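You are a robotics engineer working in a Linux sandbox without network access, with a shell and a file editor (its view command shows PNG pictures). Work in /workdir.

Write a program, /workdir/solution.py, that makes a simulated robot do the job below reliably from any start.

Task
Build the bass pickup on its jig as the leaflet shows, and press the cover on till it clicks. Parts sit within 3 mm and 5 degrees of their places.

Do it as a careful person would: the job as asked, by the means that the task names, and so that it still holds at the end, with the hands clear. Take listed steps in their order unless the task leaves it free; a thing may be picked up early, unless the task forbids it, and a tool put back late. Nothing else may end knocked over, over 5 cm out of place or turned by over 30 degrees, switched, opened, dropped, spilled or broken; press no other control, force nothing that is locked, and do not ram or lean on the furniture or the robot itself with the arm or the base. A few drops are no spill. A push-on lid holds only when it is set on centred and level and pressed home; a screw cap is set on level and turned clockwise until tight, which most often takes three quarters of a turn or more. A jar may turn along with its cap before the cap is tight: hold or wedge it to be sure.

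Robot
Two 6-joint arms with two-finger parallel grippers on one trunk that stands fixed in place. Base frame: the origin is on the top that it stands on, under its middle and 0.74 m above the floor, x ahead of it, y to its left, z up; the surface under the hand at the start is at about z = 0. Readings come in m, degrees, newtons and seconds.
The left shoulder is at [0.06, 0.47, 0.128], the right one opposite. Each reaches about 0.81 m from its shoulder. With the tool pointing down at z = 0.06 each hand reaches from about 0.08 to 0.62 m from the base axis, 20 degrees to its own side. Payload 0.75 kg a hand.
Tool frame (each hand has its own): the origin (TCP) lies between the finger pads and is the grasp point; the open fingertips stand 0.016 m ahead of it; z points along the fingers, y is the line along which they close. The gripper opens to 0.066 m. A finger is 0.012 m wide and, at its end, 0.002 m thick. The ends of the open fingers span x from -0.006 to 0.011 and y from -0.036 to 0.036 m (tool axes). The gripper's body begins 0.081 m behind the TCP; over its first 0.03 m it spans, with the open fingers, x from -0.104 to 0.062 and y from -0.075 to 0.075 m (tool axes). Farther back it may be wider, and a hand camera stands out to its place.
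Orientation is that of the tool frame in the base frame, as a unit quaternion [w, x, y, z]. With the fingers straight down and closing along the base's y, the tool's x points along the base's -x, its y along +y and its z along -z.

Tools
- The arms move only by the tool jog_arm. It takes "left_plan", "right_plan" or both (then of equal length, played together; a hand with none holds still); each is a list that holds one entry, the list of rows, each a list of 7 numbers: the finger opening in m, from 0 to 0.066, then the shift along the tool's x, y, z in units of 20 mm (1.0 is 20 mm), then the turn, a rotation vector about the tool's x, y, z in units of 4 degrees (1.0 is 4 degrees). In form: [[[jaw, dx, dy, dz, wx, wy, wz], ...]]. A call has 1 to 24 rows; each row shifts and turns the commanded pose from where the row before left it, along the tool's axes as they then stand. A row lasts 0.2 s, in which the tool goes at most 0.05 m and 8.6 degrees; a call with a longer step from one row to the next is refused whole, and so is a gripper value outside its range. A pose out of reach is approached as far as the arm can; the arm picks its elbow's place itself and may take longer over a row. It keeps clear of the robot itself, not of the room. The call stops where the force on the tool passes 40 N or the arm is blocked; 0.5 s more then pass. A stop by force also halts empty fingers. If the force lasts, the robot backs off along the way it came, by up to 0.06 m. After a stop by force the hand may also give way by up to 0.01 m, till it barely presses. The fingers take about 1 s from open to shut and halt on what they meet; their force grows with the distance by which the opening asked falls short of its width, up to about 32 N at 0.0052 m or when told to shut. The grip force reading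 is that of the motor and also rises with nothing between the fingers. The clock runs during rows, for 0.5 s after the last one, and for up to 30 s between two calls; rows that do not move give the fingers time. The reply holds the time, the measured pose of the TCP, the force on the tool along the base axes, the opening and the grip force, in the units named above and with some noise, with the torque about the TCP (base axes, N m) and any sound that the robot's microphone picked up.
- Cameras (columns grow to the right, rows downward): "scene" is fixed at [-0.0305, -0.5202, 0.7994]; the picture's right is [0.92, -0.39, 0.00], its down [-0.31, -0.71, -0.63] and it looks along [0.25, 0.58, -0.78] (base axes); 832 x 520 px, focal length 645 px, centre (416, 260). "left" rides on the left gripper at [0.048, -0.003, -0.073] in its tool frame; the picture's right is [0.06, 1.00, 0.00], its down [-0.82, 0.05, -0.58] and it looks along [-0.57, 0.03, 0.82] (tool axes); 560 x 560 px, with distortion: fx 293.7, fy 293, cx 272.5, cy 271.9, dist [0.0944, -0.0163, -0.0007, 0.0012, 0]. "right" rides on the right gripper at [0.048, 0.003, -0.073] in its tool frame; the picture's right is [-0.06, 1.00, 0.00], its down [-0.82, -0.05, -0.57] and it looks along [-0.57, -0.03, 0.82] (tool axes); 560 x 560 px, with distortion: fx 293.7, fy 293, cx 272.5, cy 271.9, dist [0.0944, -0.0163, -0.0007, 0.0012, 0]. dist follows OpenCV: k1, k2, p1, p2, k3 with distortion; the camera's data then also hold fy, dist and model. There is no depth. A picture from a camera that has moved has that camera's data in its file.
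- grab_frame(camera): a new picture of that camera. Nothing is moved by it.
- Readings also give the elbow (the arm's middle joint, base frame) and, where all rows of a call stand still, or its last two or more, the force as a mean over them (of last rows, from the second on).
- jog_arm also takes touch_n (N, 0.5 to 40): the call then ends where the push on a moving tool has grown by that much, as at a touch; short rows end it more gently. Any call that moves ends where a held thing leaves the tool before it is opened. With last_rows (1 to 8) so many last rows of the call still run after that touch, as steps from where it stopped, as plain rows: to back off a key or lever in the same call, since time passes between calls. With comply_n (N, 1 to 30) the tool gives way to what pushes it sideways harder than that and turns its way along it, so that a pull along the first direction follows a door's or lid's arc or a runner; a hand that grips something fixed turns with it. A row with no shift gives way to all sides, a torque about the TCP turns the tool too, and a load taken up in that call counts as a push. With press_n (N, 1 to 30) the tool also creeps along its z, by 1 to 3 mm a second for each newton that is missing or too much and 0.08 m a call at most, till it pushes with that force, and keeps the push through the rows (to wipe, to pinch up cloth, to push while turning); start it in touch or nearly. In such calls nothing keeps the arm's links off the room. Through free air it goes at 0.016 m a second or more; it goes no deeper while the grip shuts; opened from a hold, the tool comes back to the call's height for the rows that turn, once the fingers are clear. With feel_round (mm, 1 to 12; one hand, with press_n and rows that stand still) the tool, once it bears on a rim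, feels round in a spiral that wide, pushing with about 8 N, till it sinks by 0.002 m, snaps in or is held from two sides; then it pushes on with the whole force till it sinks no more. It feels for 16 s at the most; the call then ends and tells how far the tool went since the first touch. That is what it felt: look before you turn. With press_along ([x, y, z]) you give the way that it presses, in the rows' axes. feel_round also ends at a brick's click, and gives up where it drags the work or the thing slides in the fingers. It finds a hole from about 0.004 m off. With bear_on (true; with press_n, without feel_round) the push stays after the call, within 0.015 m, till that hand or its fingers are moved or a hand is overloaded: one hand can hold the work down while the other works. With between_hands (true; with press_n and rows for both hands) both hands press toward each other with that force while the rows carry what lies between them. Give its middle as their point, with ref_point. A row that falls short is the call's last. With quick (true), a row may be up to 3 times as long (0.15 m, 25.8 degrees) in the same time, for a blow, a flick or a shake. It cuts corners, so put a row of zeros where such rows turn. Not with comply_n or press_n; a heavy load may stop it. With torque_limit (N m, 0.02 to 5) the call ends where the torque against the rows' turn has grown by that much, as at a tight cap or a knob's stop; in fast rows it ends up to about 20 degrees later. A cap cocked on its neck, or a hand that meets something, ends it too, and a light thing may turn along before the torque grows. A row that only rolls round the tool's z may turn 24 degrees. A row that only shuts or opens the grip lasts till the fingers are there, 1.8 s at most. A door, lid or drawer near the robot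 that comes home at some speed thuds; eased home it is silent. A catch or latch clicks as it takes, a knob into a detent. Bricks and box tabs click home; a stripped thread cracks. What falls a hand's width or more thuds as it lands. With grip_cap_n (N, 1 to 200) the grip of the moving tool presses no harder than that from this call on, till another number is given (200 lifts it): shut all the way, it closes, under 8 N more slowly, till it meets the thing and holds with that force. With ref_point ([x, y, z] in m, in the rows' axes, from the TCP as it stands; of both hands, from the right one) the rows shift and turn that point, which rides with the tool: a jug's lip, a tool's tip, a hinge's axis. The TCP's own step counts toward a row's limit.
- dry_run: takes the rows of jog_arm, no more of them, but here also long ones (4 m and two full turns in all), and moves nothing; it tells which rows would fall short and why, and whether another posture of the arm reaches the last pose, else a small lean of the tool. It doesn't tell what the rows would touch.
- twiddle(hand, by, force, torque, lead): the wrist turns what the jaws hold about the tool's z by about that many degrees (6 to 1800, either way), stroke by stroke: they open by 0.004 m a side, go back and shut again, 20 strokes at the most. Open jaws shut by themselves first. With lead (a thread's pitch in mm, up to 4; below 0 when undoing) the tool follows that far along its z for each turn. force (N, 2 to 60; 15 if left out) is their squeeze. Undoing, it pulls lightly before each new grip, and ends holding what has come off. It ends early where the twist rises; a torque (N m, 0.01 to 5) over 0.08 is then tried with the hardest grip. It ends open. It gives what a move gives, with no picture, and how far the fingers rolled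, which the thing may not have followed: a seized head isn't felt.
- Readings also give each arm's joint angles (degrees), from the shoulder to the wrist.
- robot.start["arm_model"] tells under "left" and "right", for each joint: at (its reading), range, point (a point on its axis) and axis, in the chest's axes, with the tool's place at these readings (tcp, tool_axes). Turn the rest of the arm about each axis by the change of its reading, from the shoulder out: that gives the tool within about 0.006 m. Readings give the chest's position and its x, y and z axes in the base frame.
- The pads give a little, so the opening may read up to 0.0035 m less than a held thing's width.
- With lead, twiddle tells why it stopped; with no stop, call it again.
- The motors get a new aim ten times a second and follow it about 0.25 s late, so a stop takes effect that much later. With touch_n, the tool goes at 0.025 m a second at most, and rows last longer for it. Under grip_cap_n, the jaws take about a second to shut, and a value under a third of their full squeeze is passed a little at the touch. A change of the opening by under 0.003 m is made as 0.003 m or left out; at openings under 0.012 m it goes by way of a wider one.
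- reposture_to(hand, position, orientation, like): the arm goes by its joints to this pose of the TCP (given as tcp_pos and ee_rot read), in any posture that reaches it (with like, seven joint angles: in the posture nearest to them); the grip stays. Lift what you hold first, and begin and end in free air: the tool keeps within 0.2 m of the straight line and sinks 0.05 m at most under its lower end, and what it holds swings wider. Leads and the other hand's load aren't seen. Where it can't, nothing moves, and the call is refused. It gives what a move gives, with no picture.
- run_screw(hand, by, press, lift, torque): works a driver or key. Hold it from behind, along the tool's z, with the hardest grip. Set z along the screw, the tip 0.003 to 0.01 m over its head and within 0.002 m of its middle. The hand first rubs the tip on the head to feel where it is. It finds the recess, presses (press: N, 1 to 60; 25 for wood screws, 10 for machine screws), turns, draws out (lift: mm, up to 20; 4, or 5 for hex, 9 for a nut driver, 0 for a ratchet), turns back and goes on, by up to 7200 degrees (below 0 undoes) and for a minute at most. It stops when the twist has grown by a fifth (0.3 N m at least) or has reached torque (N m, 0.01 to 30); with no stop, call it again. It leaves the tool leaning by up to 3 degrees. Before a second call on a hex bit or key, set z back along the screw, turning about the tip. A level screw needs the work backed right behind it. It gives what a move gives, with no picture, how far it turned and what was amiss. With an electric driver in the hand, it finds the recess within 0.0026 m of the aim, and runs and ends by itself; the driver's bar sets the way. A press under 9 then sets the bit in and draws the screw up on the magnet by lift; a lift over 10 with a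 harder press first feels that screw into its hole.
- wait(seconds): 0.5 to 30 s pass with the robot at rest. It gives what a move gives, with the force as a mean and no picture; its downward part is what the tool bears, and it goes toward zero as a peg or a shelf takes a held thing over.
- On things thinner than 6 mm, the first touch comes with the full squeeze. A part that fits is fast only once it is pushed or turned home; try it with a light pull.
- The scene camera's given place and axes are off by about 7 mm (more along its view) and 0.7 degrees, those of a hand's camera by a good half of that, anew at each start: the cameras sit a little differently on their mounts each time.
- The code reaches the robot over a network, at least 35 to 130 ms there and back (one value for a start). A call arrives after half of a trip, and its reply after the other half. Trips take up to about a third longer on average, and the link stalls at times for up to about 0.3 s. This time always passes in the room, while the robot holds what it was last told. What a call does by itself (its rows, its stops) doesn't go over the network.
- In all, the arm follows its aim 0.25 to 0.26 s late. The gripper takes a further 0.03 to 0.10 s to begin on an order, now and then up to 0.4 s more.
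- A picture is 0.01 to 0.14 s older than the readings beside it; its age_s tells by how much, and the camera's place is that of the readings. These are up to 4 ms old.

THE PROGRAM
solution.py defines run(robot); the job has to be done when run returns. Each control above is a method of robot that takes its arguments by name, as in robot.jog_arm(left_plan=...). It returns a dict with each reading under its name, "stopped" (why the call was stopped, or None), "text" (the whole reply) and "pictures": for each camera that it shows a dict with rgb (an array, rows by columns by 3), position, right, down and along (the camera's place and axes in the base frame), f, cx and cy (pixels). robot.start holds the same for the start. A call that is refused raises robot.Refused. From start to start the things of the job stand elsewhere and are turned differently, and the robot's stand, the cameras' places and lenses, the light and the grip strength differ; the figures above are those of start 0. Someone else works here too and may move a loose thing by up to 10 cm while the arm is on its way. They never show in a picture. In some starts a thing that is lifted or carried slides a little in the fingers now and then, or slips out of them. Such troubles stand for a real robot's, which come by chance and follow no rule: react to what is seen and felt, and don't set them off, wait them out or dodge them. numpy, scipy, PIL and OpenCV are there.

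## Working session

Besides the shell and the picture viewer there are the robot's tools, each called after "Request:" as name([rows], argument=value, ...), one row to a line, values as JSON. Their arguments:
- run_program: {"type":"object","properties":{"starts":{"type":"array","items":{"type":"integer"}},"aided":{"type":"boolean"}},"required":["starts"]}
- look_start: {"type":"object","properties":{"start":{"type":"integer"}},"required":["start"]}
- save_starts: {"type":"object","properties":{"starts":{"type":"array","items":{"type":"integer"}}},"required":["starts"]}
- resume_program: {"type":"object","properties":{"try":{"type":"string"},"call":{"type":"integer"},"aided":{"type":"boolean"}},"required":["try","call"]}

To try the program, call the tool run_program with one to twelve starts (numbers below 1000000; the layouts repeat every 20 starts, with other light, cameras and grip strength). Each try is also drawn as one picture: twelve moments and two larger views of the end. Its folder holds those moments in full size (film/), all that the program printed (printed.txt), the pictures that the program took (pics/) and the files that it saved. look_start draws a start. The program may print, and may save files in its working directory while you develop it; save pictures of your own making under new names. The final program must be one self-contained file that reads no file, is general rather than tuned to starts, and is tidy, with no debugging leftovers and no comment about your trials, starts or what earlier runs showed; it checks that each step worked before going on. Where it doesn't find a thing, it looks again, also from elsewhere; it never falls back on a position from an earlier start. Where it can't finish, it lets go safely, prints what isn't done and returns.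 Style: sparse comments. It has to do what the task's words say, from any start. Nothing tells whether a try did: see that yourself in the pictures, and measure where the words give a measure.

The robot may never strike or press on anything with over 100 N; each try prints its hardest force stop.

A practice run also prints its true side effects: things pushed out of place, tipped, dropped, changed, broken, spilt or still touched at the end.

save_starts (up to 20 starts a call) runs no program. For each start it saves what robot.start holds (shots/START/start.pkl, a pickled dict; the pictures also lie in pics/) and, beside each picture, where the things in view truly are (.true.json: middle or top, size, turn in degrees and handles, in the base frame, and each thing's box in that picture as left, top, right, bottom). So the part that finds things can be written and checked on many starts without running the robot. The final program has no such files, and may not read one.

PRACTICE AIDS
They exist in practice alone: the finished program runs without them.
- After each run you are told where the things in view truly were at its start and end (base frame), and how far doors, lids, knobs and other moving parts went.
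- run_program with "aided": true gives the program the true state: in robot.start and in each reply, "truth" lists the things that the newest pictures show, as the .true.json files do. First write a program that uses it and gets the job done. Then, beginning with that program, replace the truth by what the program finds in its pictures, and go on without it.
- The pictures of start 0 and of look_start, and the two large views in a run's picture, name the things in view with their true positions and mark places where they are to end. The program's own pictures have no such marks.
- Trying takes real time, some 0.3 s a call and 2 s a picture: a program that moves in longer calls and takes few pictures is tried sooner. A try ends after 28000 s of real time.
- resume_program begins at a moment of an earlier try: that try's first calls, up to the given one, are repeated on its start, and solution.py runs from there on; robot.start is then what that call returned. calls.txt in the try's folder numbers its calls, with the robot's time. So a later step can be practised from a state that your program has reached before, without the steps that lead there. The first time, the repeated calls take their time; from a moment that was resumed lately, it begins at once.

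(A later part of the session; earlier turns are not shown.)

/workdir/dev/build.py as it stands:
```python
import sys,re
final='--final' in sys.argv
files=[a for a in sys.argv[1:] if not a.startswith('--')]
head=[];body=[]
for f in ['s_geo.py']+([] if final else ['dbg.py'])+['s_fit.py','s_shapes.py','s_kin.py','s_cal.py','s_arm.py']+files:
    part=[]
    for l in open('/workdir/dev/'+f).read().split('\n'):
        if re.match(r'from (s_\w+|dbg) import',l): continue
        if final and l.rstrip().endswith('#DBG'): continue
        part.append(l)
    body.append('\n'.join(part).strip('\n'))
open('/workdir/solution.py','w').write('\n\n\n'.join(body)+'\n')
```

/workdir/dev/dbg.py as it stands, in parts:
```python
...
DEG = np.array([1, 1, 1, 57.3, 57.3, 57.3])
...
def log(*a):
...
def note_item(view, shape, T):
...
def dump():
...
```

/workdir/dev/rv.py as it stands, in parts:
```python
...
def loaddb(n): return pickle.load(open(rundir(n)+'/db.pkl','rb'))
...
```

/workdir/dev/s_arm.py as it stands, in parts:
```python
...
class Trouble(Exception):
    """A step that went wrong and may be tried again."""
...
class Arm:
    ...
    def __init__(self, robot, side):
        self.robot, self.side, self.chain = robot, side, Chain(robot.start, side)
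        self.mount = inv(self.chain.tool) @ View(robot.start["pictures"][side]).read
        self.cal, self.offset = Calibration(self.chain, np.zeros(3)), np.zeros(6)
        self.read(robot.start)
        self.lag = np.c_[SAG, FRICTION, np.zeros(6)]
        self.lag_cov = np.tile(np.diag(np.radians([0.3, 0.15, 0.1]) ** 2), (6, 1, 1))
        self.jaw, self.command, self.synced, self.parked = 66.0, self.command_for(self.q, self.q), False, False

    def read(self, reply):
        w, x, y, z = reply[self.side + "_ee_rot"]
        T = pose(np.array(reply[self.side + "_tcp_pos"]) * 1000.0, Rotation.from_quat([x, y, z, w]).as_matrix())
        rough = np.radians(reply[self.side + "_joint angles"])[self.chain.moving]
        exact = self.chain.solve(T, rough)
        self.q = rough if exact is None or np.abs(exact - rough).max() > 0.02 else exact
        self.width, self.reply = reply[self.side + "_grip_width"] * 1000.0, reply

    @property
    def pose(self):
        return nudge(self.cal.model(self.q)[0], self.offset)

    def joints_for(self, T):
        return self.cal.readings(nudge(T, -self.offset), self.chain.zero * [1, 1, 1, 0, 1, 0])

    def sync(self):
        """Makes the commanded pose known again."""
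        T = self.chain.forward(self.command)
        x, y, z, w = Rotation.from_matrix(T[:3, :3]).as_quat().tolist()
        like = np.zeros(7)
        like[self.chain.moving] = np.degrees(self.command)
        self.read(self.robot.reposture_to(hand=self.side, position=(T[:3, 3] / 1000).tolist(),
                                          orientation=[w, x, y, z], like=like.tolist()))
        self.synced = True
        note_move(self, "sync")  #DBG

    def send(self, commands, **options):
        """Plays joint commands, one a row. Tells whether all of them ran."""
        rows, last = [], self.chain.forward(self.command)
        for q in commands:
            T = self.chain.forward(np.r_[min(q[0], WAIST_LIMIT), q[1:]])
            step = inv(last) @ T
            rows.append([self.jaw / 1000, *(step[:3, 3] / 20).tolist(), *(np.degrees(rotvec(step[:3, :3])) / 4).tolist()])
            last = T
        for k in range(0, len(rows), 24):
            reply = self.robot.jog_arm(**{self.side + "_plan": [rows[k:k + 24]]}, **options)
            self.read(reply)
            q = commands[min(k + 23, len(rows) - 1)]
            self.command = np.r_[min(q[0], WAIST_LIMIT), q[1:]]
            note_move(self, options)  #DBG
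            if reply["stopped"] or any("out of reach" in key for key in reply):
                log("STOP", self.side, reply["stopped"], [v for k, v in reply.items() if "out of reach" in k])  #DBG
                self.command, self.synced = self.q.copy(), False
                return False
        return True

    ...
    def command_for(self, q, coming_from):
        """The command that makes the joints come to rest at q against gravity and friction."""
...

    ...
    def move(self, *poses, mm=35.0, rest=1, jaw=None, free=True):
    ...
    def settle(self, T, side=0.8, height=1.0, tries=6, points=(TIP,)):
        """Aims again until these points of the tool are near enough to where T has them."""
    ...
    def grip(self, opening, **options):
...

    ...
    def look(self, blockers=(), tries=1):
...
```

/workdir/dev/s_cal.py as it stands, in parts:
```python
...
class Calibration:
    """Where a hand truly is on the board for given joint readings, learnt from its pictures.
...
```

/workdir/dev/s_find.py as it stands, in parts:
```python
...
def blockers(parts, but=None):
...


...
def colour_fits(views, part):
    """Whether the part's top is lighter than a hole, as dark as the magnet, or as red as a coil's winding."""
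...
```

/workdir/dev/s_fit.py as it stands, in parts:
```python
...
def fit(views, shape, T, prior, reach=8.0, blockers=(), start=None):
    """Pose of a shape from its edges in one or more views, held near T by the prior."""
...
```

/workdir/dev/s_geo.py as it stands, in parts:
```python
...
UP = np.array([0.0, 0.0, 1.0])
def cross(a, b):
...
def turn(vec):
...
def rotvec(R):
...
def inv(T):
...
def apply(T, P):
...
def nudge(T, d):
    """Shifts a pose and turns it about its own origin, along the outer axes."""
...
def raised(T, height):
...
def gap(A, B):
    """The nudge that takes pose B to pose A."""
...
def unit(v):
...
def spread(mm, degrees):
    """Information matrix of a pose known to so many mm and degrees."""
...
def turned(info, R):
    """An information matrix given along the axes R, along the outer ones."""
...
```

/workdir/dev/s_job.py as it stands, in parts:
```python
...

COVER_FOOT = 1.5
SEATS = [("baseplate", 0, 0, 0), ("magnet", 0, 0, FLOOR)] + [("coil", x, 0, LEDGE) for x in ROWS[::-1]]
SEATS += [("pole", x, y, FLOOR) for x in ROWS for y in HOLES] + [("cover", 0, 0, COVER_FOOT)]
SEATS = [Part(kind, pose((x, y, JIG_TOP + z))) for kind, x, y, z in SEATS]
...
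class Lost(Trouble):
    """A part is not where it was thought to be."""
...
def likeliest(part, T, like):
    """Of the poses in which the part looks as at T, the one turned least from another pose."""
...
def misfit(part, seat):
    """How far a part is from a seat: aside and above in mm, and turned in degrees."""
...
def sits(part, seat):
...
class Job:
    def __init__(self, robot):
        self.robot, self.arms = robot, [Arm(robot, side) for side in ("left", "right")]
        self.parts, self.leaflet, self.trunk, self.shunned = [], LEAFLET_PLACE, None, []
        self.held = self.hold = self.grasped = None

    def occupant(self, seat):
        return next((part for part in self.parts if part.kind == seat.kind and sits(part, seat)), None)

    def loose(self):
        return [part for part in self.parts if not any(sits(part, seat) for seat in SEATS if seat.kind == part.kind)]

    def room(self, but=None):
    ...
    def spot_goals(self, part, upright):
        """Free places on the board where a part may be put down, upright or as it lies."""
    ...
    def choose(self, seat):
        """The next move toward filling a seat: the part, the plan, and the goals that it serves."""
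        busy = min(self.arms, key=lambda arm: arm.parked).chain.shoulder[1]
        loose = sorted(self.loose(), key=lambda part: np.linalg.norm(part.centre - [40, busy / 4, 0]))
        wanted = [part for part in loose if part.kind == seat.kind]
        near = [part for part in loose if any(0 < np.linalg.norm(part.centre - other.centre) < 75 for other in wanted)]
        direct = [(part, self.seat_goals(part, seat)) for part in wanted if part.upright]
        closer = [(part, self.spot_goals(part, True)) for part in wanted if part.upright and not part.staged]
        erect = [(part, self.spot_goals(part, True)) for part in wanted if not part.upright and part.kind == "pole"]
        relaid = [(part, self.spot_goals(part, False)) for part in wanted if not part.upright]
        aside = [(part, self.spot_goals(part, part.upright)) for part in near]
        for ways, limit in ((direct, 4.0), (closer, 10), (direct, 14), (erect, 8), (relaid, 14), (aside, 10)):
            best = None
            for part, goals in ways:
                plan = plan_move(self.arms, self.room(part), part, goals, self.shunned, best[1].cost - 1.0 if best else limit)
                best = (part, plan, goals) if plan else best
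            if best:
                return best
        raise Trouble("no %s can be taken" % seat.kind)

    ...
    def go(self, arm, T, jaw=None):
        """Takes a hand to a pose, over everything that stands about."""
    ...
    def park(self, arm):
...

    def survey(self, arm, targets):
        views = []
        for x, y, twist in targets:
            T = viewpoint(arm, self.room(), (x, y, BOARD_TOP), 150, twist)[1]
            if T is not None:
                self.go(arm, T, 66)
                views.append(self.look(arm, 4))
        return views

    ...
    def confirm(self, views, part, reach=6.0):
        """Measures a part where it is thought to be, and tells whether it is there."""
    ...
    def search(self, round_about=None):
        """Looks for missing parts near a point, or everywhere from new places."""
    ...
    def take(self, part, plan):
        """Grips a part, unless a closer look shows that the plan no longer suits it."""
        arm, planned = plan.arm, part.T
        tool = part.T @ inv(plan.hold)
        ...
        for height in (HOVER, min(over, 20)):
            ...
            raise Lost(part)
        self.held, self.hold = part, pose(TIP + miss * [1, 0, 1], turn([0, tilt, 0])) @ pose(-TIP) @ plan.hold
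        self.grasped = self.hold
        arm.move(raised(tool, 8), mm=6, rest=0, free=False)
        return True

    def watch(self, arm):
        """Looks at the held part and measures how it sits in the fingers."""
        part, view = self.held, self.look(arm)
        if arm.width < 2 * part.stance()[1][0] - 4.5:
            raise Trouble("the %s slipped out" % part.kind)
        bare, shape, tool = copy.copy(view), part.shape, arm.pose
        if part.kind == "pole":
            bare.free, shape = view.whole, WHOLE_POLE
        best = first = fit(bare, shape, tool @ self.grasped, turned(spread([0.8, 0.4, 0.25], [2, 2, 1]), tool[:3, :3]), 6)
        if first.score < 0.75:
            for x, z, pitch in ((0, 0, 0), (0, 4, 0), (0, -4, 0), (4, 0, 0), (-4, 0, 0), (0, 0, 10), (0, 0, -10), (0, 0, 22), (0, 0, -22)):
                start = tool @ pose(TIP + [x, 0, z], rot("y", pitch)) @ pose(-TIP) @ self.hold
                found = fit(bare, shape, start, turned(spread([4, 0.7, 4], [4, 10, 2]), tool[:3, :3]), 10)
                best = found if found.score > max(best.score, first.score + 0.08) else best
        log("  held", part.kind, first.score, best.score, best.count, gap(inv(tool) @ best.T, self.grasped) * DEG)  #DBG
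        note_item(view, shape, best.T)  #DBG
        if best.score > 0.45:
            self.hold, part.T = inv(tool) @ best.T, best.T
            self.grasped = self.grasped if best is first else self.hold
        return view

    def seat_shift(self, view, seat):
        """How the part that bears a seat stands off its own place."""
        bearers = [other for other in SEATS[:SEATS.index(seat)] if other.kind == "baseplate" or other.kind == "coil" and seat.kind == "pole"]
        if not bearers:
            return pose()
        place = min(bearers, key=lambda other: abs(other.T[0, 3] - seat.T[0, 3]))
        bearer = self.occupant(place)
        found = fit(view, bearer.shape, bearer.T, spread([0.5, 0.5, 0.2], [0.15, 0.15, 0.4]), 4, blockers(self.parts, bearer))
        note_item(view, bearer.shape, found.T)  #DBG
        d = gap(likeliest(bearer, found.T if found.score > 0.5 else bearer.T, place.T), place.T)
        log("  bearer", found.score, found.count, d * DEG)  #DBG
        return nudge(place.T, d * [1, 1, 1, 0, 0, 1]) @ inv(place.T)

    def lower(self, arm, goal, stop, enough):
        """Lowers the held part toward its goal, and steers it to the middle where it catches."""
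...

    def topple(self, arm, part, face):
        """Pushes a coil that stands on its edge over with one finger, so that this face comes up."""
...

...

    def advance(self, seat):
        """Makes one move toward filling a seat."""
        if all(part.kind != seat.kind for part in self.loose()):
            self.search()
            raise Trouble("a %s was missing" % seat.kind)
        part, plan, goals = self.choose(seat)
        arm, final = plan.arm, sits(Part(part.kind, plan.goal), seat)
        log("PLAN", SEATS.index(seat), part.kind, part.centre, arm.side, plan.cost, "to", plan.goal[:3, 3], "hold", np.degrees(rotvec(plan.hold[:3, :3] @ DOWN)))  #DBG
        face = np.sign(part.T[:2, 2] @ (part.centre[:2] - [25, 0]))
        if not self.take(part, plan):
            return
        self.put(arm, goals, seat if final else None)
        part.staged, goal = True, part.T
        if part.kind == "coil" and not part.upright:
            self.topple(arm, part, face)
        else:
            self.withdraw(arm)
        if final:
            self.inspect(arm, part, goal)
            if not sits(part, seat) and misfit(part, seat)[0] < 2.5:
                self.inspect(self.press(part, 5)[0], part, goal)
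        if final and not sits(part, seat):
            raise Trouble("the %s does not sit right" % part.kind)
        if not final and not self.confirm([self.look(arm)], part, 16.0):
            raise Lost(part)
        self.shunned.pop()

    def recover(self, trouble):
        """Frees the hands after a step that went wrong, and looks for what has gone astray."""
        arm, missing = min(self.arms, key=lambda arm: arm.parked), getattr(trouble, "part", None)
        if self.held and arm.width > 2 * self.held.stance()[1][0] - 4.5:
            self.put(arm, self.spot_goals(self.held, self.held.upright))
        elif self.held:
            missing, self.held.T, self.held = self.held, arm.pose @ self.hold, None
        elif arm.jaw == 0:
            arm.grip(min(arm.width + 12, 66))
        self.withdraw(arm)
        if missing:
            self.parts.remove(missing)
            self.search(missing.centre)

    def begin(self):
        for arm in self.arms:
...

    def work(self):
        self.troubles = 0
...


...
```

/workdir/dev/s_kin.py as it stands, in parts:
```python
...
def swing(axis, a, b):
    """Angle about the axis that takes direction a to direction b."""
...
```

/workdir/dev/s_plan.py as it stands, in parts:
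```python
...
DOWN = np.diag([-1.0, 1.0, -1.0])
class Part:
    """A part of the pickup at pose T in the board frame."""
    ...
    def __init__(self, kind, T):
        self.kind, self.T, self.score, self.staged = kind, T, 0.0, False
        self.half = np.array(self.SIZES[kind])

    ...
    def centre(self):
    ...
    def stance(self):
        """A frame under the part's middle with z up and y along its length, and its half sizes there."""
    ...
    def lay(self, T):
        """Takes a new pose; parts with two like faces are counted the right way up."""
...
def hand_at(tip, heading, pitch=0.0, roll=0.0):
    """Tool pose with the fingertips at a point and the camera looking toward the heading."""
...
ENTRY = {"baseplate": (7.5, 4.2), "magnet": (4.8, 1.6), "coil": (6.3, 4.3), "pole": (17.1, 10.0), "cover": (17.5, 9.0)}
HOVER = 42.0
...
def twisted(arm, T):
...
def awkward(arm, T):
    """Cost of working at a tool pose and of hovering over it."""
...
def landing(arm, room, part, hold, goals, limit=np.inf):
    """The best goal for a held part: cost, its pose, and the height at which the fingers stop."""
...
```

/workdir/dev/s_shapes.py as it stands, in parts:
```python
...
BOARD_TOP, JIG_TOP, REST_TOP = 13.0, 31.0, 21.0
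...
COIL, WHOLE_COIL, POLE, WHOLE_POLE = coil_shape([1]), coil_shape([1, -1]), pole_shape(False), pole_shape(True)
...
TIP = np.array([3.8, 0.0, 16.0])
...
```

```bash
cd /workdir/dev; cat >> dbg.py <<'E'
import time as _time
class Timed:
    def __init__(self, robot): self.__dict__.update(robot=robot, spent={}, t0=_time.time())
    def __getattr__(self, name):
        f = getattr(self.robot, name)
        if name not in ("jog_arm", "grab_frame", "reposture_to", "wait", "dry_run"): return f
        def g(*a, **k):
            t = _time.time()
            try: return f(*a, **k)
            finally: self.spent[name] = self.spent.get(name, 0) + _time.time() - t
        return g
    def report(self): log("REAL", round(_time.time() - self.t0), {k: round(v) for k, v in self.spent.items()}, "cpu", round(_time.process_time()))
E
python - <<'E'
import re
def sub(f,a,b,n=1):
    s=open(f).read(); assert s.count(a)>=1,(f,a); open(f,'w').write(s.replace(a,b) if n==0 else s.replace(a,b,n))
# arm
sub('s_arm.py','''        self.cal, self.offset = Calibration(self.chain, np.zeros(3)), np.zeros(6)
        self.read(robot.start)''','''        self.cal, self.offset, self.heard = Calibration(self.chain, np.zeros(3)), np.zeros(6), ""
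        self.read(robot.start)''')
sub('s_arm.py','''        self.width, self.reply = reply[self.side + "_grip_width"] * 1000.0, reply
''','''        self.width, self.reply = reply[self.side + "_grip_width"] * 1000.0, reply
        self.heard += str(reply.get("heard", ""))

    def call(self, control, **arguments):
        try:
            self.read(control(**arguments))
        except self.robot.Refused as refusal:
            self.command, self.synced = self.q.copy(), False
            raise Trouble("a move was refused: %s" % refusal)
''')
sub('s_arm.py','''        self.read(self.robot.reposture_to(hand=self.side, position=(T[:3, 3] / 1000).tolist(),
                                          orientation=[w, x, y, z], like=like.tolist()))
''','''        self.call(self.robot.reposture_to, hand=self.side, position=(T[:3, 3] / 1000).tolist(), orientation=[w, x, y, z], like=like.tolist())
''')
sub('s_arm.py','''            reply = self.robot.jog_arm(**{self.side + "_plan": [rows[k:k + 24]]}, **options)
            self.read(reply)
            q = commands''','''            self.call(self.robot.jog_arm, **{self.side + "_plan": [rows[k:k + 24]]}, **options)
            reply, q = self.reply, commands''')
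sub('s_plan.py','self.kind, self.T, self.score, self.staged = kind, T, 0.0, False','self.kind, self.T, self.score, self.staged, self.pressed = kind, T, 0.0, False, False')
s=open('s_job.py').read()
a=s.index('        self.held, self.hold = part, pose(TIP + miss'); b=s.index('    def topple(')
s=s[:a]+'''        self.held, self.hold = part, pose(TIP + miss * [1, 0, 1], turn([0, tilt, 0])) @ pose(-TIP) @ plan.hold
        self.grasped = None
        self.watch(arm)
        arm.move(raised(tool, 8), mm=6, rest=0, free=False)
        return True

    def holding(self, arm):
        return self.held is not None and arm.width > 2 * self.held.stance()[1][0] - 4.5

    def watch(self, arm):
        """Looks at the held part and measures how it sits in the fingers, where it may slide down or swing."""
        part, view = self.held, self.look(arm)
        if not self.holding(arm):
            raise Trouble("the %s slipped out" % part.kind)
        bare, shape, tool, others = copy.copy(view), part.shape, arm.pose, blockers(self.parts, part)[1:]
        if part.kind == "pole":
            bare.free, shape = view.whole, WHOLE_POLE
        fresh, pads = self.grasped is None, apply(tool, TIP - 3 * UP)
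        before = tool @ (self.hold if fresh else self.grasped)

        def attempt(slide, swing):
            T = raised(pose(pads) @ pose(R=turn(tool[:3, 1] * np.radians(swing))) @ pose(-pads) @ before, -slide)
            loose = np.array([np.r_[UP * (0.2 if fresh else 2), 0, 0, 0], np.r_[cross(tool[:3, 1], T[:3, 3] - pads), tool[:3, 1]] * 0.04])
            cov = np.linalg.inv(turned(spread([1 if fresh else 0.2, 0.4, 0.2], [1.5, 0.5, 1]), tool[:3, :3]))
            return fit(bare, shape, T, np.linalg.inv(cov + loose.T @ loose), 6, others)

        best = first = attempt(0, 0)
        for swings in ((0,), (-9, 9, -20, 20)):
            if best.score < 0.62 + 0.1 * (part.kind != "pole") and not fresh:
                found = max((attempt(slide, swing) for slide in (0, 3, 6, 9, -3, -6) for swing in swings), key=lambda found: found.score)
                best = found if found.score > best.score + 0.1 else best
        log("  held", part.kind, first.score, best.score, best.count, gap(inv(tool) @ best.T, inv(tool) @ before) * DEG)  #DBG
        note_item(view, shape, best.T)  #DBG
        if best.score > 0.45:
            self.hold, part.T = inv(tool) @ best.T, best.T
        if fresh or best is not first:
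            self.grasped = self.hold
        return view

    def seat_shift(self, view, seat):
        """How the part that bears a seat stands off its own place."""
        bearers = [other for other in SEATS[:SEATS.index(seat)] if other.kind == "baseplate" or other.kind == "coil" and seat.kind == "pole"]
        if not bearers:
            return pose()
        place = min(bearers, key=lambda other: abs(other.T[0, 3] - seat.T[0, 3]))
        bearer = self.occupant(place)
        found = fit(view, bearer.shape, bearer.T, spread([0.5, 0.5, 0.1], [0.1, 0.1, 0.4]), 4, blockers(self.parts, bearer))
        note_item(view, bearer.shape, found.T)  #DBG
        d = gap(likeliest(bearer, found.T if found.score > 0.5 and found.count > 50 else bearer.T, place.T), place.T)
        log("  bearer", found.score, found.count, d * DEG)  #DBG
        return nudge(place.T, d * FLAT) @ inv(place.T)

    def lower(self, arm, goal, stop, enough):
        """Lowers the held part toward its goal, and steers it to the middle where it catches. Tells whether it got low enough."""
        tool, steer, caught, stop = goal @ inv(self.hold), np.zeros(2), 0, min(stop, enough - 1.2)
        d = gap(arm.pose @ self.hold, goal)
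        for _ in range(12):
            before, level = d[2], max(d[2] - (3.0 if caught else 4.5), stop - 0.4 - 0.7 * caught)
            arm.move(nudge(tool, np.r_[steer, level, 0, 0, 0]), mm=2.5, rest=0, free=False)
            d = gap(arm.pose @ self.hold, goal)
            log("  lower", d * DEG, steer, arm.reply[arm.side + "_force"])  #DBG
            if d[2] < stop + 0.9 or d[2] < enough and before - d[2] < 0.8 or caught == 4:
                break
            if d[2] >= enough and (before - d[2] < 0.8 or d[2] - level > 2.2):
                caught += 1
                steer -= unit(d[:2]) * 1.2
        if caught:
            arm.move(arm.pose, mm=2.5, rest=0, free=False)
        return d[2] < enough

    def put(self, arm, goals, seat=None):
        """Sets the held part down on a seat or a free place and lets go."""
        part, shift = self.held, pose()
        entry, highest = ENTRY[part.kind] if seat else (2.0, 0.5)
        goal, goals = None, [(cost, T, top + 1.2) for cost, T, top in goals]
        for aside in (None, (0, 0), (0, 0), (0.9, 0), (-0.9, 0), (0, 0.9), (0, -0.9)):
            _, goal, stop = landing(arm, self.room(), part, self.hold, [(cost + 2 * (T is not goal), T, top) for cost, T, top in goals])
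            if goal is None:
                raise Trouble("the %s can't be set down as it is held" % part.kind)
            self.go(arm, raised(shift @ goal @ inv(self.hold), entry + (4.5 if aside else 16)))
            view = self.watch(arm)
            if not aside:
                continue
            shift = self.seat_shift(view, seat) if seat else shift
            aim = nudge(shift @ goal, np.r_[aside, 0, 0, 0, 0])
            feet = apply(self.hold, [(0, y * (part.half[1] - 4), 0) for y in (-1, 1)] if part.upright else [(0, 0, 0)])
            arm.settle(raised(aim @ inv(self.hold), entry + 2), 0.6 if seat else 2.0, 1.5, 6, feet)
            enough = min(max(stop + 1.5, highest), entry - 1.2) if seat else stop + 1.5
            down = self.lower(arm, aim, stop, enough)
            self.watch(arm)
            d = gap(arm.pose @ self.hold, aim)
            log("  before release", down, d * DEG)  #DBG
            if d[2] < enough + 0.5 * down and (np.hypot(*d[:2]) < 2.5 or not seat):
                break
            arm.move(raised(arm.pose, max(entry + 3 - d[2], 2)), mm=4, rest=0, free=False)
        else:
            raise Trouble("the %s would not go in" % part.kind)
        arm.grip(2 * part.stance()[1][0] + 7)
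        self.held, part.pressed = None, False
        part.lay(shift @ goal if seat else raised(part.T, -d[2]))

    def withdraw(self, arm):
        tool = arm.pose
        arm.move(raised(tool, 12), raised(tool, HOVER - 4), mm=12, free=False)
        arm.grip(66)

    def inspect(self, views, part, seat):
        """Measures how far down a part has gone at its seat."""
        place, others = likeliest(part, seat.T, part.T), blockers(self.parts, part)
        seated = nudge(place, gap(part.T, place) * FLAT)
        prior = spread(*{"pole": ([0.3, 0.3, 1], 1), "magnet": ([0.6, 1.2, 0.15], [2, 1, 1])}.get(part.kind, ([0.5, 0.5, 1], [3, 3, 1])))
        fits = [fit(views, part.shape, raised(seated, z), prior, 6, others) for z in np.arange(0, ENTRY[part.kind][0], 2.5)]
        found = max(fits, key=lambda found: found.score + 0.08 * (found is fits[0]))
        log("  inspect", part.kind, found.score, found.count, gap(found.T, place) * DEG, np.array([f.score for f in fits]))  #DBG
        for view in views:  #DBG
            note_item(view, part.shape, found.T)  #DBG
        if found.score < 0.55 or not colour_fits(views, Part(part.kind, found.T)):
            raise Lost(part)
        part.T, part.score = found.T, found.score
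        if sits(part, seat) and part.kind != "cover":
            prior = spread([0.5, 0.5 + (part.kind == "magnet"), 0.1], [0.1, 0.1, 1])
            part.T = nudge(place, gap(fit(views, part.shape, seated, prior, 4, others).T, place) * FLAT)

    def press(self, part, force, along=0.0):
        """Presses straight down on a part with shut fingers, and returns the arm that did it."""
        point, options = apply(part.T, (0, along, 2 * part.half[2])), []
        for arm, heading, pitch, roll in itertools.product(self.arms, (90, 270), (0, -8, 8, -16, 16), (0, -5, 5, -10, 10, -16, 16)):
            T = hand_at(point, heading, pitch, roll)
            options.append((np.hypot(pitch, roll) / 5 + arm.parked + twisted(arm, T) + awkward(arm, T), arm, T))
        _, arm, T = min(options, key=lambda option: option[0])
        if arm.parked or np.linalg.norm(gap(T, arm.pose)[3:]) > 0.3:
            self.go(arm, raised(T, HOVER), 66)
            self.look(arm)
        self.go(arm, raised(T, 14), 0)
        arm.settle(raised(T, 3), 1.0, 1.5)
        arm.heard = ""
        arm.move(raised(T, -2), mm=2, rest=0, free=False)
        arm.send([arm.command] * 14, press_n=force, press_along=(-T[2, :3]).tolist())
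        log("  press", gap(arm.pose, T) * DEG, arm.reply[arm.side + "_force"])  #DBG
        arm.command, arm.synced, part.pressed = arm.command_for(arm.q, arm.q), False, True
        self.go(arm, raised(T, HOVER - 4), 66)
        return arm

'''+s[b:]
a=s.index('    def advance(self'); b=s.index('    def begin(')
s=s[:a]+'''    def advance(self, seat):
        """Makes one move toward filling a seat."""
        wanted = [part for part in self.loose() if part.kind == seat.kind]
        if not wanted:
            self.search()
            raise Trouble("a %s was missing" % seat.kind)
        for part in wanted:
            if misfit(part, seat)[0] < 2.5 and part.upright and not part.pressed:
                return self.inspect([self.look(self.press(part, 4))], part, seat)
        part, plan, goals = self.choose(seat)
        arm, final = plan.arm, sits(Part(part.kind, plan.goal), seat)
        log("PLAN", SEATS.index(seat), part.kind, part.centre, arm.side, plan.cost, "to", plan.goal[:3, 3], "hold", np.degrees(rotvec(plan.hold[:3, :3] @ DOWN)))  #DBG
        face = np.sign(part.T[:2, 2] @ (part.centre[:2] - [25, 0]))
        if not self.take(part, plan):
            return
        self.put(arm, goals, seat if final else None)
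        part.staged = True
        if part.kind == "coil" and not part.upright:
            self.topple(arm, part, face)
        else:
            self.withdraw(arm)
        if final:
            self.inspect([self.look(arm)], part, seat)
        elif not self.confirm([self.look(arm)], part, 16.0):
            raise Lost(part)
        if sits(part, seat) or not final:
            self.shunned.pop()

    def review(self):
        """Checks from two sides that the coils and poles are home."""
        views = self.survey(self.busy, [(0, 0, -50), (0, 0, 50)], 85)
        for seat in SEATS[2:-1]:
            self.inspect(views, self.occupant(seat), seat)

    def close(self, cover):
        """Presses the cover, and tells whether it clicked."""
        arm = self.press(cover, 30, (0, 0, 19, -19)[self.presses % 4])
        self.presses += 1
        self.clicked = "snap" in arm.heard or "click" in arm.heard
        self.inspect([self.look(arm)], cover, SEATS[-1])
        if not self.clicked:
            raise Trouble("the cover did not click")

    def recover(self, trouble):
        """Frees the hand after a step that went wrong, and looks for what has gone astray."""
        arm, missing = self.busy, getattr(trouble, "part", None)
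        if self.holding(arm):
            self.put(arm, self.spot_goals(self.held, self.held.upright))
        elif self.held:
            missing, self.held.T, self.held = self.held, arm.pose @ self.hold, None
        elif arm.jaw == 0:
            arm.grip(min(arm.width + 12, 66))
        self.withdraw(arm)
        if missing in self.parts:
            self.parts.remove(missing)
            self.search(missing.centre)

'''+s[b:]
a=s.index('    def work(self')
s=s[:a]+'''    def undone(self):
        return [seat for seat in SEATS if not self.occupant(seat)]

    def work(self):
        """Goes through the leaflet's steps, trying again where one fails."""
        self.begin()
        trouble, reviewed = None, False
        for _ in range(70):
            undone = self.undone()
            if self.clicked or self.troubles > 6:
                break
            try:
                if trouble:
                    self.recover(trouble)
                elif not undone:
                    self.close(self.occupant(SEATS[-1]))
                elif undone[0].kind == "cover" and not reviewed:
                    self.review()
                    reviewed = self.undone() == undone
                else:
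                    self.advance(undone[0])
                trouble = None
            except Trouble as error:
                trouble, self.troubles = error, self.troubles + 1
                log("TROUBLE", error)  #DBG

    def leave(self):
        """Puts down whatever is still held and takes both hands away."""
        arm = self.busy
        if self.holding(arm):
            try:
                self.put(arm, self.spot_goals(self.held, self.held.upright))
            except Trouble:
                arm.grip(min(arm.width + 12, 66))
            self.withdraw(arm)
        self.held = None
        if not arm.parked and self.trunk is not None:
            self.park(arm)


def run(robot):
    robot = Timed(robot)  #DBG
    job = Job(robot)
    for stage in (job.work, job.leave):
        try:
            stage()
        except Exception as error:
            print("Stopped:", error)
            import traceback; log(traceback.format_exc())  #DBG
    missing = [seat.kind for seat in job.undone()]
    if missing or not job.clicked:
        print("Not done:", ", ".join(["%s not in place" % kind for kind in missing] + ["cover not clicked on"] * (not job.clicked)))
    else:
        print("The pickup is built and its cover has clicked on.")
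    robot.report(); dump()  #DBG
'''
s=s.replace('''        self.held = self.hold = self.grasped = None
''','''        self.held = self.hold = self.grasped = None
        self.troubles, self.presses, self.clicked = 0, 0, False

    @property
    def busy(self):
        return min(self.arms, key=lambda arm: arm.parked)
''')
s=s.replace('busy = min(self.arms, key=lambda arm: arm.parked).chain.shoulder[1]\n        loose = sorted(self.loose(), key=lambda part: np.linalg.norm(part.centre - [40, busy / 4, 0]))',
 'loose = sorted(self.loose(), key=lambda part: np.linalg.norm(part.centre - [40, self.busy.chain.shoulder[1] / 4, 0]))')
s=s.replace('def survey(self, arm, targets):','def survey(self, arm, targets, distance=150):').replace('(x, y, BOARD_TOP), 150, twist)[1]','(x, y, BOARD_TOP), distance, twist)[1]')
s=s.replace('COVER_FOOT = 1.5\n','COVER_FOOT = 1.9\nFLAT = np.array([1, 1, 0, 0, 0, 1])\n')
open('s_job.py','w').write(s)
E
cat > t15.py <<'E'
# replay of the held-pole fits with the new priors
from rv import *
from s_job import *
d=loaddb(18); coils=[(COIL,SEATS[k].T) for k in (2,3)]
for i,n in enumerate(d['views']):
    for k,T in n['items']:
        if k=='WHOLE_POLE':
            v=view(d,i); v.free[:]=255; tool=v.T@inv(v.mount); pads=apply(tool,TIP-3*UP)
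            if i in (42,48,54,60,66,72,78,84): hold=inv(tool)@T; print()
            before=tool@hold
            def attempt(slide,swing):
                T = raised(pose(pads) @ pose(R=turn(tool[:3, 1] * np.radians(swing))) @ pose(-pads) @ before, -slide)
                loose = np.array([np.r_[UP * 2, 0, 0, 0], np.r_[cross(tool[:3, 1], T[:3, 3] - pads), tool[:3, 1]] * 0.04])
                cov = np.linalg.inv(turned(spread([0.2, 0.4, 0.2], [1.5, 0.5, 1]), tool[:3, :3]))
                return fit(v, WHOLE_POLE, T, np.linalg.inv(cov + loose.T @ loose), 6, coils)
            f=attempt(0,0); o=[attempt(s,0) for s in (3,6,-3,-6)]
            print(i,'%.2f'%f.score,f.count,gap(inv(tool)@f.T,hold)*DEG,' '.join('%.2f(%.1f)'%(g.score,gap(g.T,before)[2]) for g in o),'| %.2f'%max(attempt(s,w).score for s in (0,3,6,-3,-6) for w in (-20,20)))
E
python t15.py
```

```text
42 0.65 82 [-0.12 -0.09  0.34  0.25  0.15  0.01] 0.65(-0.5) 0.60(-1.1) 0.65(-0.2) 0.40(2.8) | 0.63
43 0.68 82 [-0.17 -0.05  0.47  0.09  0.13  0.01] 0.68(-0.6) 0.51(-2.3) 0.68(-0.3) 0.52(1.4) | 0.67
44 0.76 60 [ 0.46  0.1   0.6  -0.38  2.09  0.01] 0.75(-0.6) 0.46(-2.9) 0.76(-0.6) 0.47(5.2) | 0.72

48 0.72 82 [-0.06  0.01  0.2  -0.06  0.11 -0.  ] 0.71(-0.3) 0.63(-1.0) 0.72(-0.1) 0.47(4.6) | 0.65
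49 0.68 82 [-0.08  0.01  0.18 -0.1  -0.04 -0.  ] 0.68(-0.3) 0.50(-5.1) 0.67(-0.1) 0.42(6.5) | 0.63
50 0.81 60 [ 0.26 -0.07  0.47  0.21  1.2  -0.  ] 0.81(-0.5) 0.49(-3.1) 0.81(-0.4) 0.52(5.2) | 0.76

54 0.76 82 [-0.02 -0.    0.14 -0.03  0.2   0.  ] 0.76(-0.2) 0.33(-7.4) 0.75(-0.1) 0.39(4.7) | 0.58
55 0.72 82 [-0.13 -0.2   0.14  0.61 -0.11 -0.04] 0.72(-0.2) 0.40(-6.7) 0.72(-0.0) 0.44(9.2) | 0.60
56 0.83 58 [ 0.05 -0.02  0.15  0.03  0.45 -0.  ] 0.84(-0.2) 0.33(-6.6) 0.83(-0.1) 0.46(3.9) | 0.72

60 0.59 82 [-0.06 -0.07 -0.21  0.21 -0.35 -0.  ] 0.60(-0.1) 0.60(-0.8) 0.59(0.3) 0.44(4.7) | 0.56
61 0.63 82 [-0.11 -0.06  0.2   0.19 -0.13  0.  ] 0.64(-0.4) 0.46(-3.9) 0.63(-0.1) 0.38(5.2) | 0.61
62 0.68 62 [ 0.38  0.11  0.35 -0.31  1.53  0.01] 0.68(-0.4) 0.48(-2.0) 0.68(-0.3) 0.54(1.0) | 0.58

66 0.64 82 [ 0.05 -0.03 -0.25  0.15 -0.13 -0.  ] 0.65(-0.2) 0.65(-0.7) 0.64(0.4) 0.43(5.1) | 0.59
67 0.62 82 [ 0.05  0.04 -0.18 -0.12 -0.08  0.  ] 0.63(-0.0) 0.49(-1.4) 0.64(0.3) 0.42(2.2) | 0.57
68 0.70 60 [ 0.11  0.01  0.06 -0.1   0.28  0.  ] 0.70(-0.2) 0.38(-4.7) 0.70(0.1) 0.44(5.1) | 0.58

72 0.63 82 [-0.05 -0.05  0.15  0.17 -0.04  0.  ] 0.63(-0.4) 0.64(-0.3) 0.64(0.1) 0.55(0.6) | 0.61
73 0.61 82 [ 0.06 -0.25  0.04  0.78  0.19 -0.  ] 0.61(-0.2) 0.44(-3.3) 0.61(0.1) 0.31(4.6) | 0.57
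74 0.66 58 [ 0.47  0.08  0.7  -0.25  2.01  0.01] 0.66(-0.7) 0.62(-1.2) 0.66(-0.6) 0.37(5.5) | 0.56

78 0.71 81 [-0.03  0.04  0.15 -0.08  0.15 -0.  ] 0.71(-0.3) 0.70(-0.8) 0.71(-0.0) 0.49(3.0) | 0.68
79 0.72 81 [-0.27 -0.05  0.26  0.21 -0.49  0.  ] 0.71(-0.4) 0.51(-3.3) 0.71(-0.1) 0.55(1.9) | 0.67
80 0.80 56 [ 0.37  0.13  0.29 -0.35  1.31  0.01] 0.80(-0.3) 0.49(-3.4) 0.80(-0.2) 0.44(6.7) | 0.71

84 0.70 81 [ 0.11 -0.02 -0.16  0.04  0.14  0.  ] 0.69(0.1) 0.49(-4.4) 0.70(0.3) 0.48(4.6) | 0.66
85 0.71 81 [-0.   -0.05 -0.01  0.16 -0.18 -0.  ] 0.71(-0.1) 0.44(-3.9) 0.72(0.2) 0.56(1.2) | 0.68
86 0.79 58 [ 0.25  0.08  0.38 -0.3   0.97  0.  ] 0.79(-0.5) 0.47(-4.0) 0.80(-0.2) 0.44(6.5) | 0.65
87 0.72 81 [-0.13  0.    0.11  0.01 -0.41  0.  ] 0.71(-0.4) 0.71(-0.7) 0.71(0.2) 0.67(0.3) | 0.62
88 0.68 81 [-0.08 -0.04  0.08  0.13 -0.28 -0.  ] 0.68(-0.3) 0.68(-0.6) 0.67(0.2) 0.50(1.9) | 0.64
89 0.69 81 [-0.08 -0.02 -0.    0.13 -0.35 -0.  ] 0.68(-0.3) 0.68(-0.4) 0.69(0.3) 0.52(1.5) | 0.64
90 0.69 81 [-0.17 -0.05 -0.03  0.21 -0.63  0.  ] 0.68(-0.3) 0.68(-0.6) 0.69(0.2) 0.51(0.9) | 0.64
91 0.60 81 [-0.07  0.18  0.22 -0.54 -0.22  0.  ] 0.59(-0.5) 0.60(-0.8) 0.60(0.0) 0.39(4.8) | 0.62
```

```bash
cd /workdir/dev; python - <<'E'
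s=open('s_job.py').read()
a=s.index('        for swings in ((0,), (-9'); b=s.index('        log("  held"')
s=s[:a]+'''        for swings, good, margin in (((0,), 0.85, 0.05), ((-9, 9, -20, 20), 0.58 if part.kind == "pole" else 0.72, 0.1)):
            if best.score < good and not fresh:
                found = max((attempt(slide, swing) for slide in (0, 3, 6, 9, -3, -6) for swing in swings), key=lambda found: found.score)
                best = found if found.score > best.score + margin else best
'''+s[b:]
open('s_job.py','w').write(s)
E
cat > mk <<'E'
#!/bin/bash
cd /workdir/dev; python build.py $1 s_plan.py s_find.py s_job.py && python -m py_compile ../solution.py && wc -l ../solution.py
E
chmod +x mk; ./mk; cat > lg <<'E'
#!/bin/bash
# lg RUN_START [t0 t1] : filtered log;  lg RUN_START s : summary
f=$(ls -d /workdir/runs/0*${1%_*}_start${1#*_})/dbg.txt
if [ "$2" = s ]; then grep -v "  look\|settle\|  lower\|  held\|  see\|bearer\|  grip\|before release True\|inspect\|fingers" $f | cut -c1-${3:-110}
else cut -c1-150 $f | awk -v a=${2:-0} -v b=${3:-9999} '$1>=a && $1<=b' | grep -v "${4:-  look\|settle}"; fi
E
chmod +x lg
```

```text
1752 ../solution.py
```

Request:
run_program(starts=[40,42])

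```text
start 40: the program ran to its end; ended at 762 s after 534 calls; force stops 0; side effects: none; picture: runs/019_start40/film.png
truly, at the start (base frame, m): pickup baseplate middle [0.206, 0.21, 0.027], turned -90.0 degrees; bar magnet middle [0.281, 0.21, 0.023], turned -90.0 degrees; pickup coil middle [0.376, -0.058, 0.019], turned 179.0 degrees; pickup coil middle [0.378, 0.072, 0.019], turned 76.0 degrees; pole piece middle [0.122, -0.152, 0.01], turned -112.0 degrees; pole piece middle [0.163, -0.157, 0.023], turned 127.0 degrees; pole piece middle [0.268, 0.121, 0.023], turned -24.0 degrees; pole piece middle [0.151, -0.263, 0.01], turned 145.0 degrees; pole piece middle [0.141, 0.128, 0.01], turned -85.0 degrees; pole piece middle [0.137, -0.205, 0.01], turned -171.0 degrees; pole piece middle [0.277, -0.137, 0.023], turned 17.0 degrees; pole piece middle [0.144, -0.237, 0.01], turned 33.0 degrees; pickup cover middle [0.345, -0.233, 0.023], turned -2.0 degrees; pickup jig middle [0.251, 0.005, 0.026], turned -90.0 degrees; pickup work board middle [0.276, 0.005, 0.011], turned -90.0 degrees; bass pickup leaflet middle [0.537, 0.02, 0.133], turned -89.0 degrees
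truly, at the end (base frame, m): pickup baseplate middle [0.251, 0.004, 0.037], turned -90.0 degrees; pickup coil middle [0.262, 0.004, 0.044], turned -90.0 degrees; pickup coil middle [0.239, 0.004, 0.044], turned 90.0 degrees; pole piece middle [0.262, 0.014, 0.043], turned 161.0 degrees; pole piece middle [0.262, -0.005, 0.043], turned 130.0 degrees; pole piece middle [0.239, 0.014, 0.043], turned -29.0 degrees; pole piece middle [0.239, -0.005, 0.043], turned -149.0 degrees; pole piece middle [0.239, 0.033, 0.043], turned -107.0 degrees; pole piece middle [0.262, 0.033, 0.043], turned -153.0 degrees; pole piece middle [0.262, -0.024, 0.043], turned 42.0 degrees; pole piece middle [0.239, -0.024, 0.043], turned 84.0 degrees; pickup cover middle [0.345, -0.233, 0.023], turned -2.0 degrees; flannel middle [0.365, 0.433, 0.02], its own corners [[0.36, 0.536, 0.001], [0.299, 0.426, 0.002], [0.37, 0.309, 0.014], [0.435, 0.53, 0.001]], 30% lying open; art brush middle [0.629, -0.61, 0.125], turned 5.0 degrees; sanding block middle [0.626, -0.445, 0.015], turned -15.0 degrees; art brush middle [0.636, -0.62, 0.126], turned 9.0 degrees
Not done: pole not in place, cover not in place, cover not clicked on

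start 42: the program ran to its end; ended at 195 s after 128 calls; force stops 0; side effects: none; picture: runs/019_start42/film.png
truly, at the start (base frame, m): pickup baseplate middle [0.206, 0.21, 0.027], turned -90.0 degrees; bar magnet middle [0.281, 0.21, 0.023], turned -90.0 degrees; pickup coil middle [0.361, 0.208, 0.019], turned -55.0 degrees; pickup coil middle [0.372, -0.022, 0.019], turned -120.0 degrees; pole piece middle [0.272, -0.141, 0.023], turned 40.0 degrees; pole piece middle [0.111, -0.142, 0.01], turned -17.0 degrees; pole piece middle [0.127, 0.129, 0.01], turned -39.0 degrees; pole piece middle [0.345, -0.286, 0.005], turned -1.0 degrees; pole piece middle [0.165, -0.118, 0.023], turned 69.0 degrees; pole piece middle [0.253, -0.091, 0.023], turned -89.0 degrees; pole piece middle [0.187, -0.083, 0.023], turned 47.0 degrees; pole piece middle [0.275, -0.263, 0.023], turned -95.0 degrees; pickup cover middle [0.354, -0.196, 0.023], turned 117.0 degrees; pickup jig middle [0.251, 0.005, 0.026], turned -90.0 degrees; pickup work board middle [0.276, 0.005, 0.011], turned -90.0 degrees; bass pickup leaflet middle [0.527, 0.027, 0.133], turned -93.0 degrees
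truly, at the end (base frame, m): pickup baseplate middle [0.251, 0.004, 0.037], turned -90.0 degrees; bar magnet middle [0.251, 0.004, 0.035], turned -90.0 degrees; pickup coil middle [0.239, 0.004, 0.044], turned -90.0 degrees; pickup coil middle [0.372, -0.022, 0.019], turned -120.0 degrees; pole piece middle [0.272, -0.141, 0.023], turned 40.0 degrees; pole piece middle [0.111, -0.142, 0.01], turned -17.0 degrees; pole piece middle [0.127, 0.129, 0.01], turned -39.0 degrees; pole piece middle [0.345, -0.286, 0.005], turned -1.0 degrees; pole piece middle [0.165, -0.118, 0.023], turned 69.0 degrees; pole piece middle [0.253, -0.091, 0.023], turned -89.0 degrees; pole piece middle [0.187, -0.083, 0.023], turned 47.0 degrees; pole piece middle [0.275, -0.263, 0.023], turned -95.0 degrees; pickup cover middle [0.354, -0.196, 0.023], turned 117.0 degrees; flannel middle [0.365, 0.433, 0.02], its own corners [[0.36, 0.536, 0.001], [0.299, 0.426, 0.002], [0.37, 0.309, 0.014], [0.435, 0.53, 0.001]], 30% lying open; sanding block middle [0.626, -0.445, 0.015], turned -15.0 degrees; art brush middle [0.621, -0.643, 0.126], turned -72.0 degrees
Not done: coil not in place, pole not in place, pole not in place, pole not in place, pole not in place, pole not in place, pole not in place, pole not in place, pole not in place, cover not in place, cover not clicked on
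```

```bash
cd /workdir/dev; ./lg 19_40 s; ./lg 19_42 s
```

```text
  48.3 STOCK [('baseplate', [-45, 205, 24], '', 0.81), ('magnet', [30, 206, 24], '', 0.85), ('coil', [126, -63
  48.3 PLAN 0 baseplate [-44.78 205.07  24.35] left 0.12 to [ 0.  0. 31.] hold [ -0.   0. -90.]
  95.9 PLAN 1 magnet [ 30.33 205.55  23.89] left 0.18 to [ 0.   0.  32.9] hold [ -0.   0. -90.]
 137.9   press [-0.19 -0.39 -1.89 -0.17  0.03 -0.  ] [0.5, -2.2, 8.6]
 143.2 PLAN 2 coil [127.74  67.52  19.33] left 0.27 to [-11.53   0.    37.65] hold [ 0.  0. 90.]
 167.5 PLAN 3 coil [125.78 -63.23  19.15] right 1.71 to [11.53  0.   37.65] hold [ -0.   0. -90.]
 205.9   before release False [-0.41 -0.64  6.35  0.17 -0.26 -0.04]
 220.5 PLAN 4 pole [  25.98 -142.48   23.16] right 0.29 to [ 11.53 -28.5   32.9 ] hold [ 0.  0. 30.]
 251.5 PLAN 5 pole [ -88.23 -162.06   22.88] right 0.29 to [11.53 -9.5  32.9 ] hold [ 0.  0. 45.]
 278.5 PLAN 6 pole [-129.01 -157.61    9.97] right 0.98 to [11.53  9.5  32.9 ] hold [ 10.6    4.39 134.66]
 310.7 PLAN 7 pole [-113.94 -210.53    9.99] right 0.29 to [11.53 28.5  32.9 ] hold [ 0.  0. 45.]
 339.6 PLAN 8 pole [-106.84 -242.43    9.93] right 0.36 to [-11.53 -28.5   32.9 ] hold [ 0.  0. 30.]
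 373.9   before release False [ 0.23 -0.92 15.1   1.97  1.16 -0.17]
 390.8 PLAN 9 pole [ -99.86 -268.33    9.82] right 0.58 to [-11.53  -9.5   32.9 ] hold [ 0.  0. -0.]
 423.1 PLAN 10 pole [ 17.44 116.77  23.02] left 0.53 to [-11.53   9.5   32.9 ] hold [ -0.   0. -60.]
 452.9 PLAN 11 pole [-110.11  123.52    9.86] left 0.43 to [-11.53  28.5   32.9 ] hold [ -0.   0. -45.]
 491.1 TROUBLE the pole is not where it should be
 506.9 STOCK [('cover', [95, -238, 23], '', 0.88)]
 542.8 STOCK [('cover', [95, -238, 23], '', 0.84)]
 542.8 TROUBLE a pole was missing
 600.5 STOCK [('cover', [94, -238, 23], '', 0.85)]
 600.5 TROUBLE a pole was missing
 656.8 STOCK [('cover', [95, -238, 23], '', 0.89), ('pole', [-47, -253, 31], '', 0.51)]
 656.8 TROUBLE a pole was missing
 677.6 PLAN 10 pole [ -47.21 -252.97   30.7 ] right 0.29 to [-11.53   9.5   32.9 ] hold [ 0.  0. 30.]
 680.4 TROUBLE the pole is not where it should be
 693.0 STOCK [('cover', [95, -238, 23], '', 0.89)]
 730.5 STOCK [('cover', [94, -238, 23], '', 0.89), ('pole', [-51, -145, 30], '', 0.54)]
 730.5 TROUBLE a pole was missing
 751.3 PLAN 10 pole [ -50.88 -145.03   30.38] right 0.53 to [-11.53   9.5   32.9 ] hold [ 0.  0. 60.]
 758.3 TROUBLE the pole is not where it should be
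 762.1 REAL 1024 {'reposture_to': 2, 'jog_arm': 659, 'grab_frame': 204} cpu 166
  50.5 STOCK [('baseplate', [-45, 205, 24], '', 0.83), ('magnet', [30, 205, 24], '', 0.86), ('coil', [122, -27
  50.5 PLAN 0 baseplate [-44.69 205.02  24.18] left 0.12 to [ 0.  0. 31.] hold [ -0.   0. -90.]
  98.5 PLAN 1 magnet [ 30.37 204.86  23.91] left 0.18 to [ 0.   0.  32.9] hold [ -0.   0. -90.]
 131.0 PLAN 2 coil [110.52 203.26  19.57] left 0.06 to [-11.53   0.    37.65] hold [ -0.   0. -90.]
 159.5 PLAN 3 coil [121.73 -27.04  19.24] right 1.49 to [11.53  0.   37.65] hold [ -0.   0. -90.]
 184.2 TROUBLE the coil can't be set down as it is held
 184.2 TROUBLE the coil can't be set down as it is held
 184.2 TROUBLE the coil can't be set down as it is held
 184.2 TROUBLE the coil can't be set down as it is held
 184.2 TROUBLE the coil can't be set down as it is held
 184.2 TROUBLE the coil can't be set down as it is held
 184.2 TROUBLE the coil can't be set down as it is held
 194.5 REAL 249 {'reposture_to': 2, 'jog_arm': 136, 'grab_frame': 78} cpu 36
```

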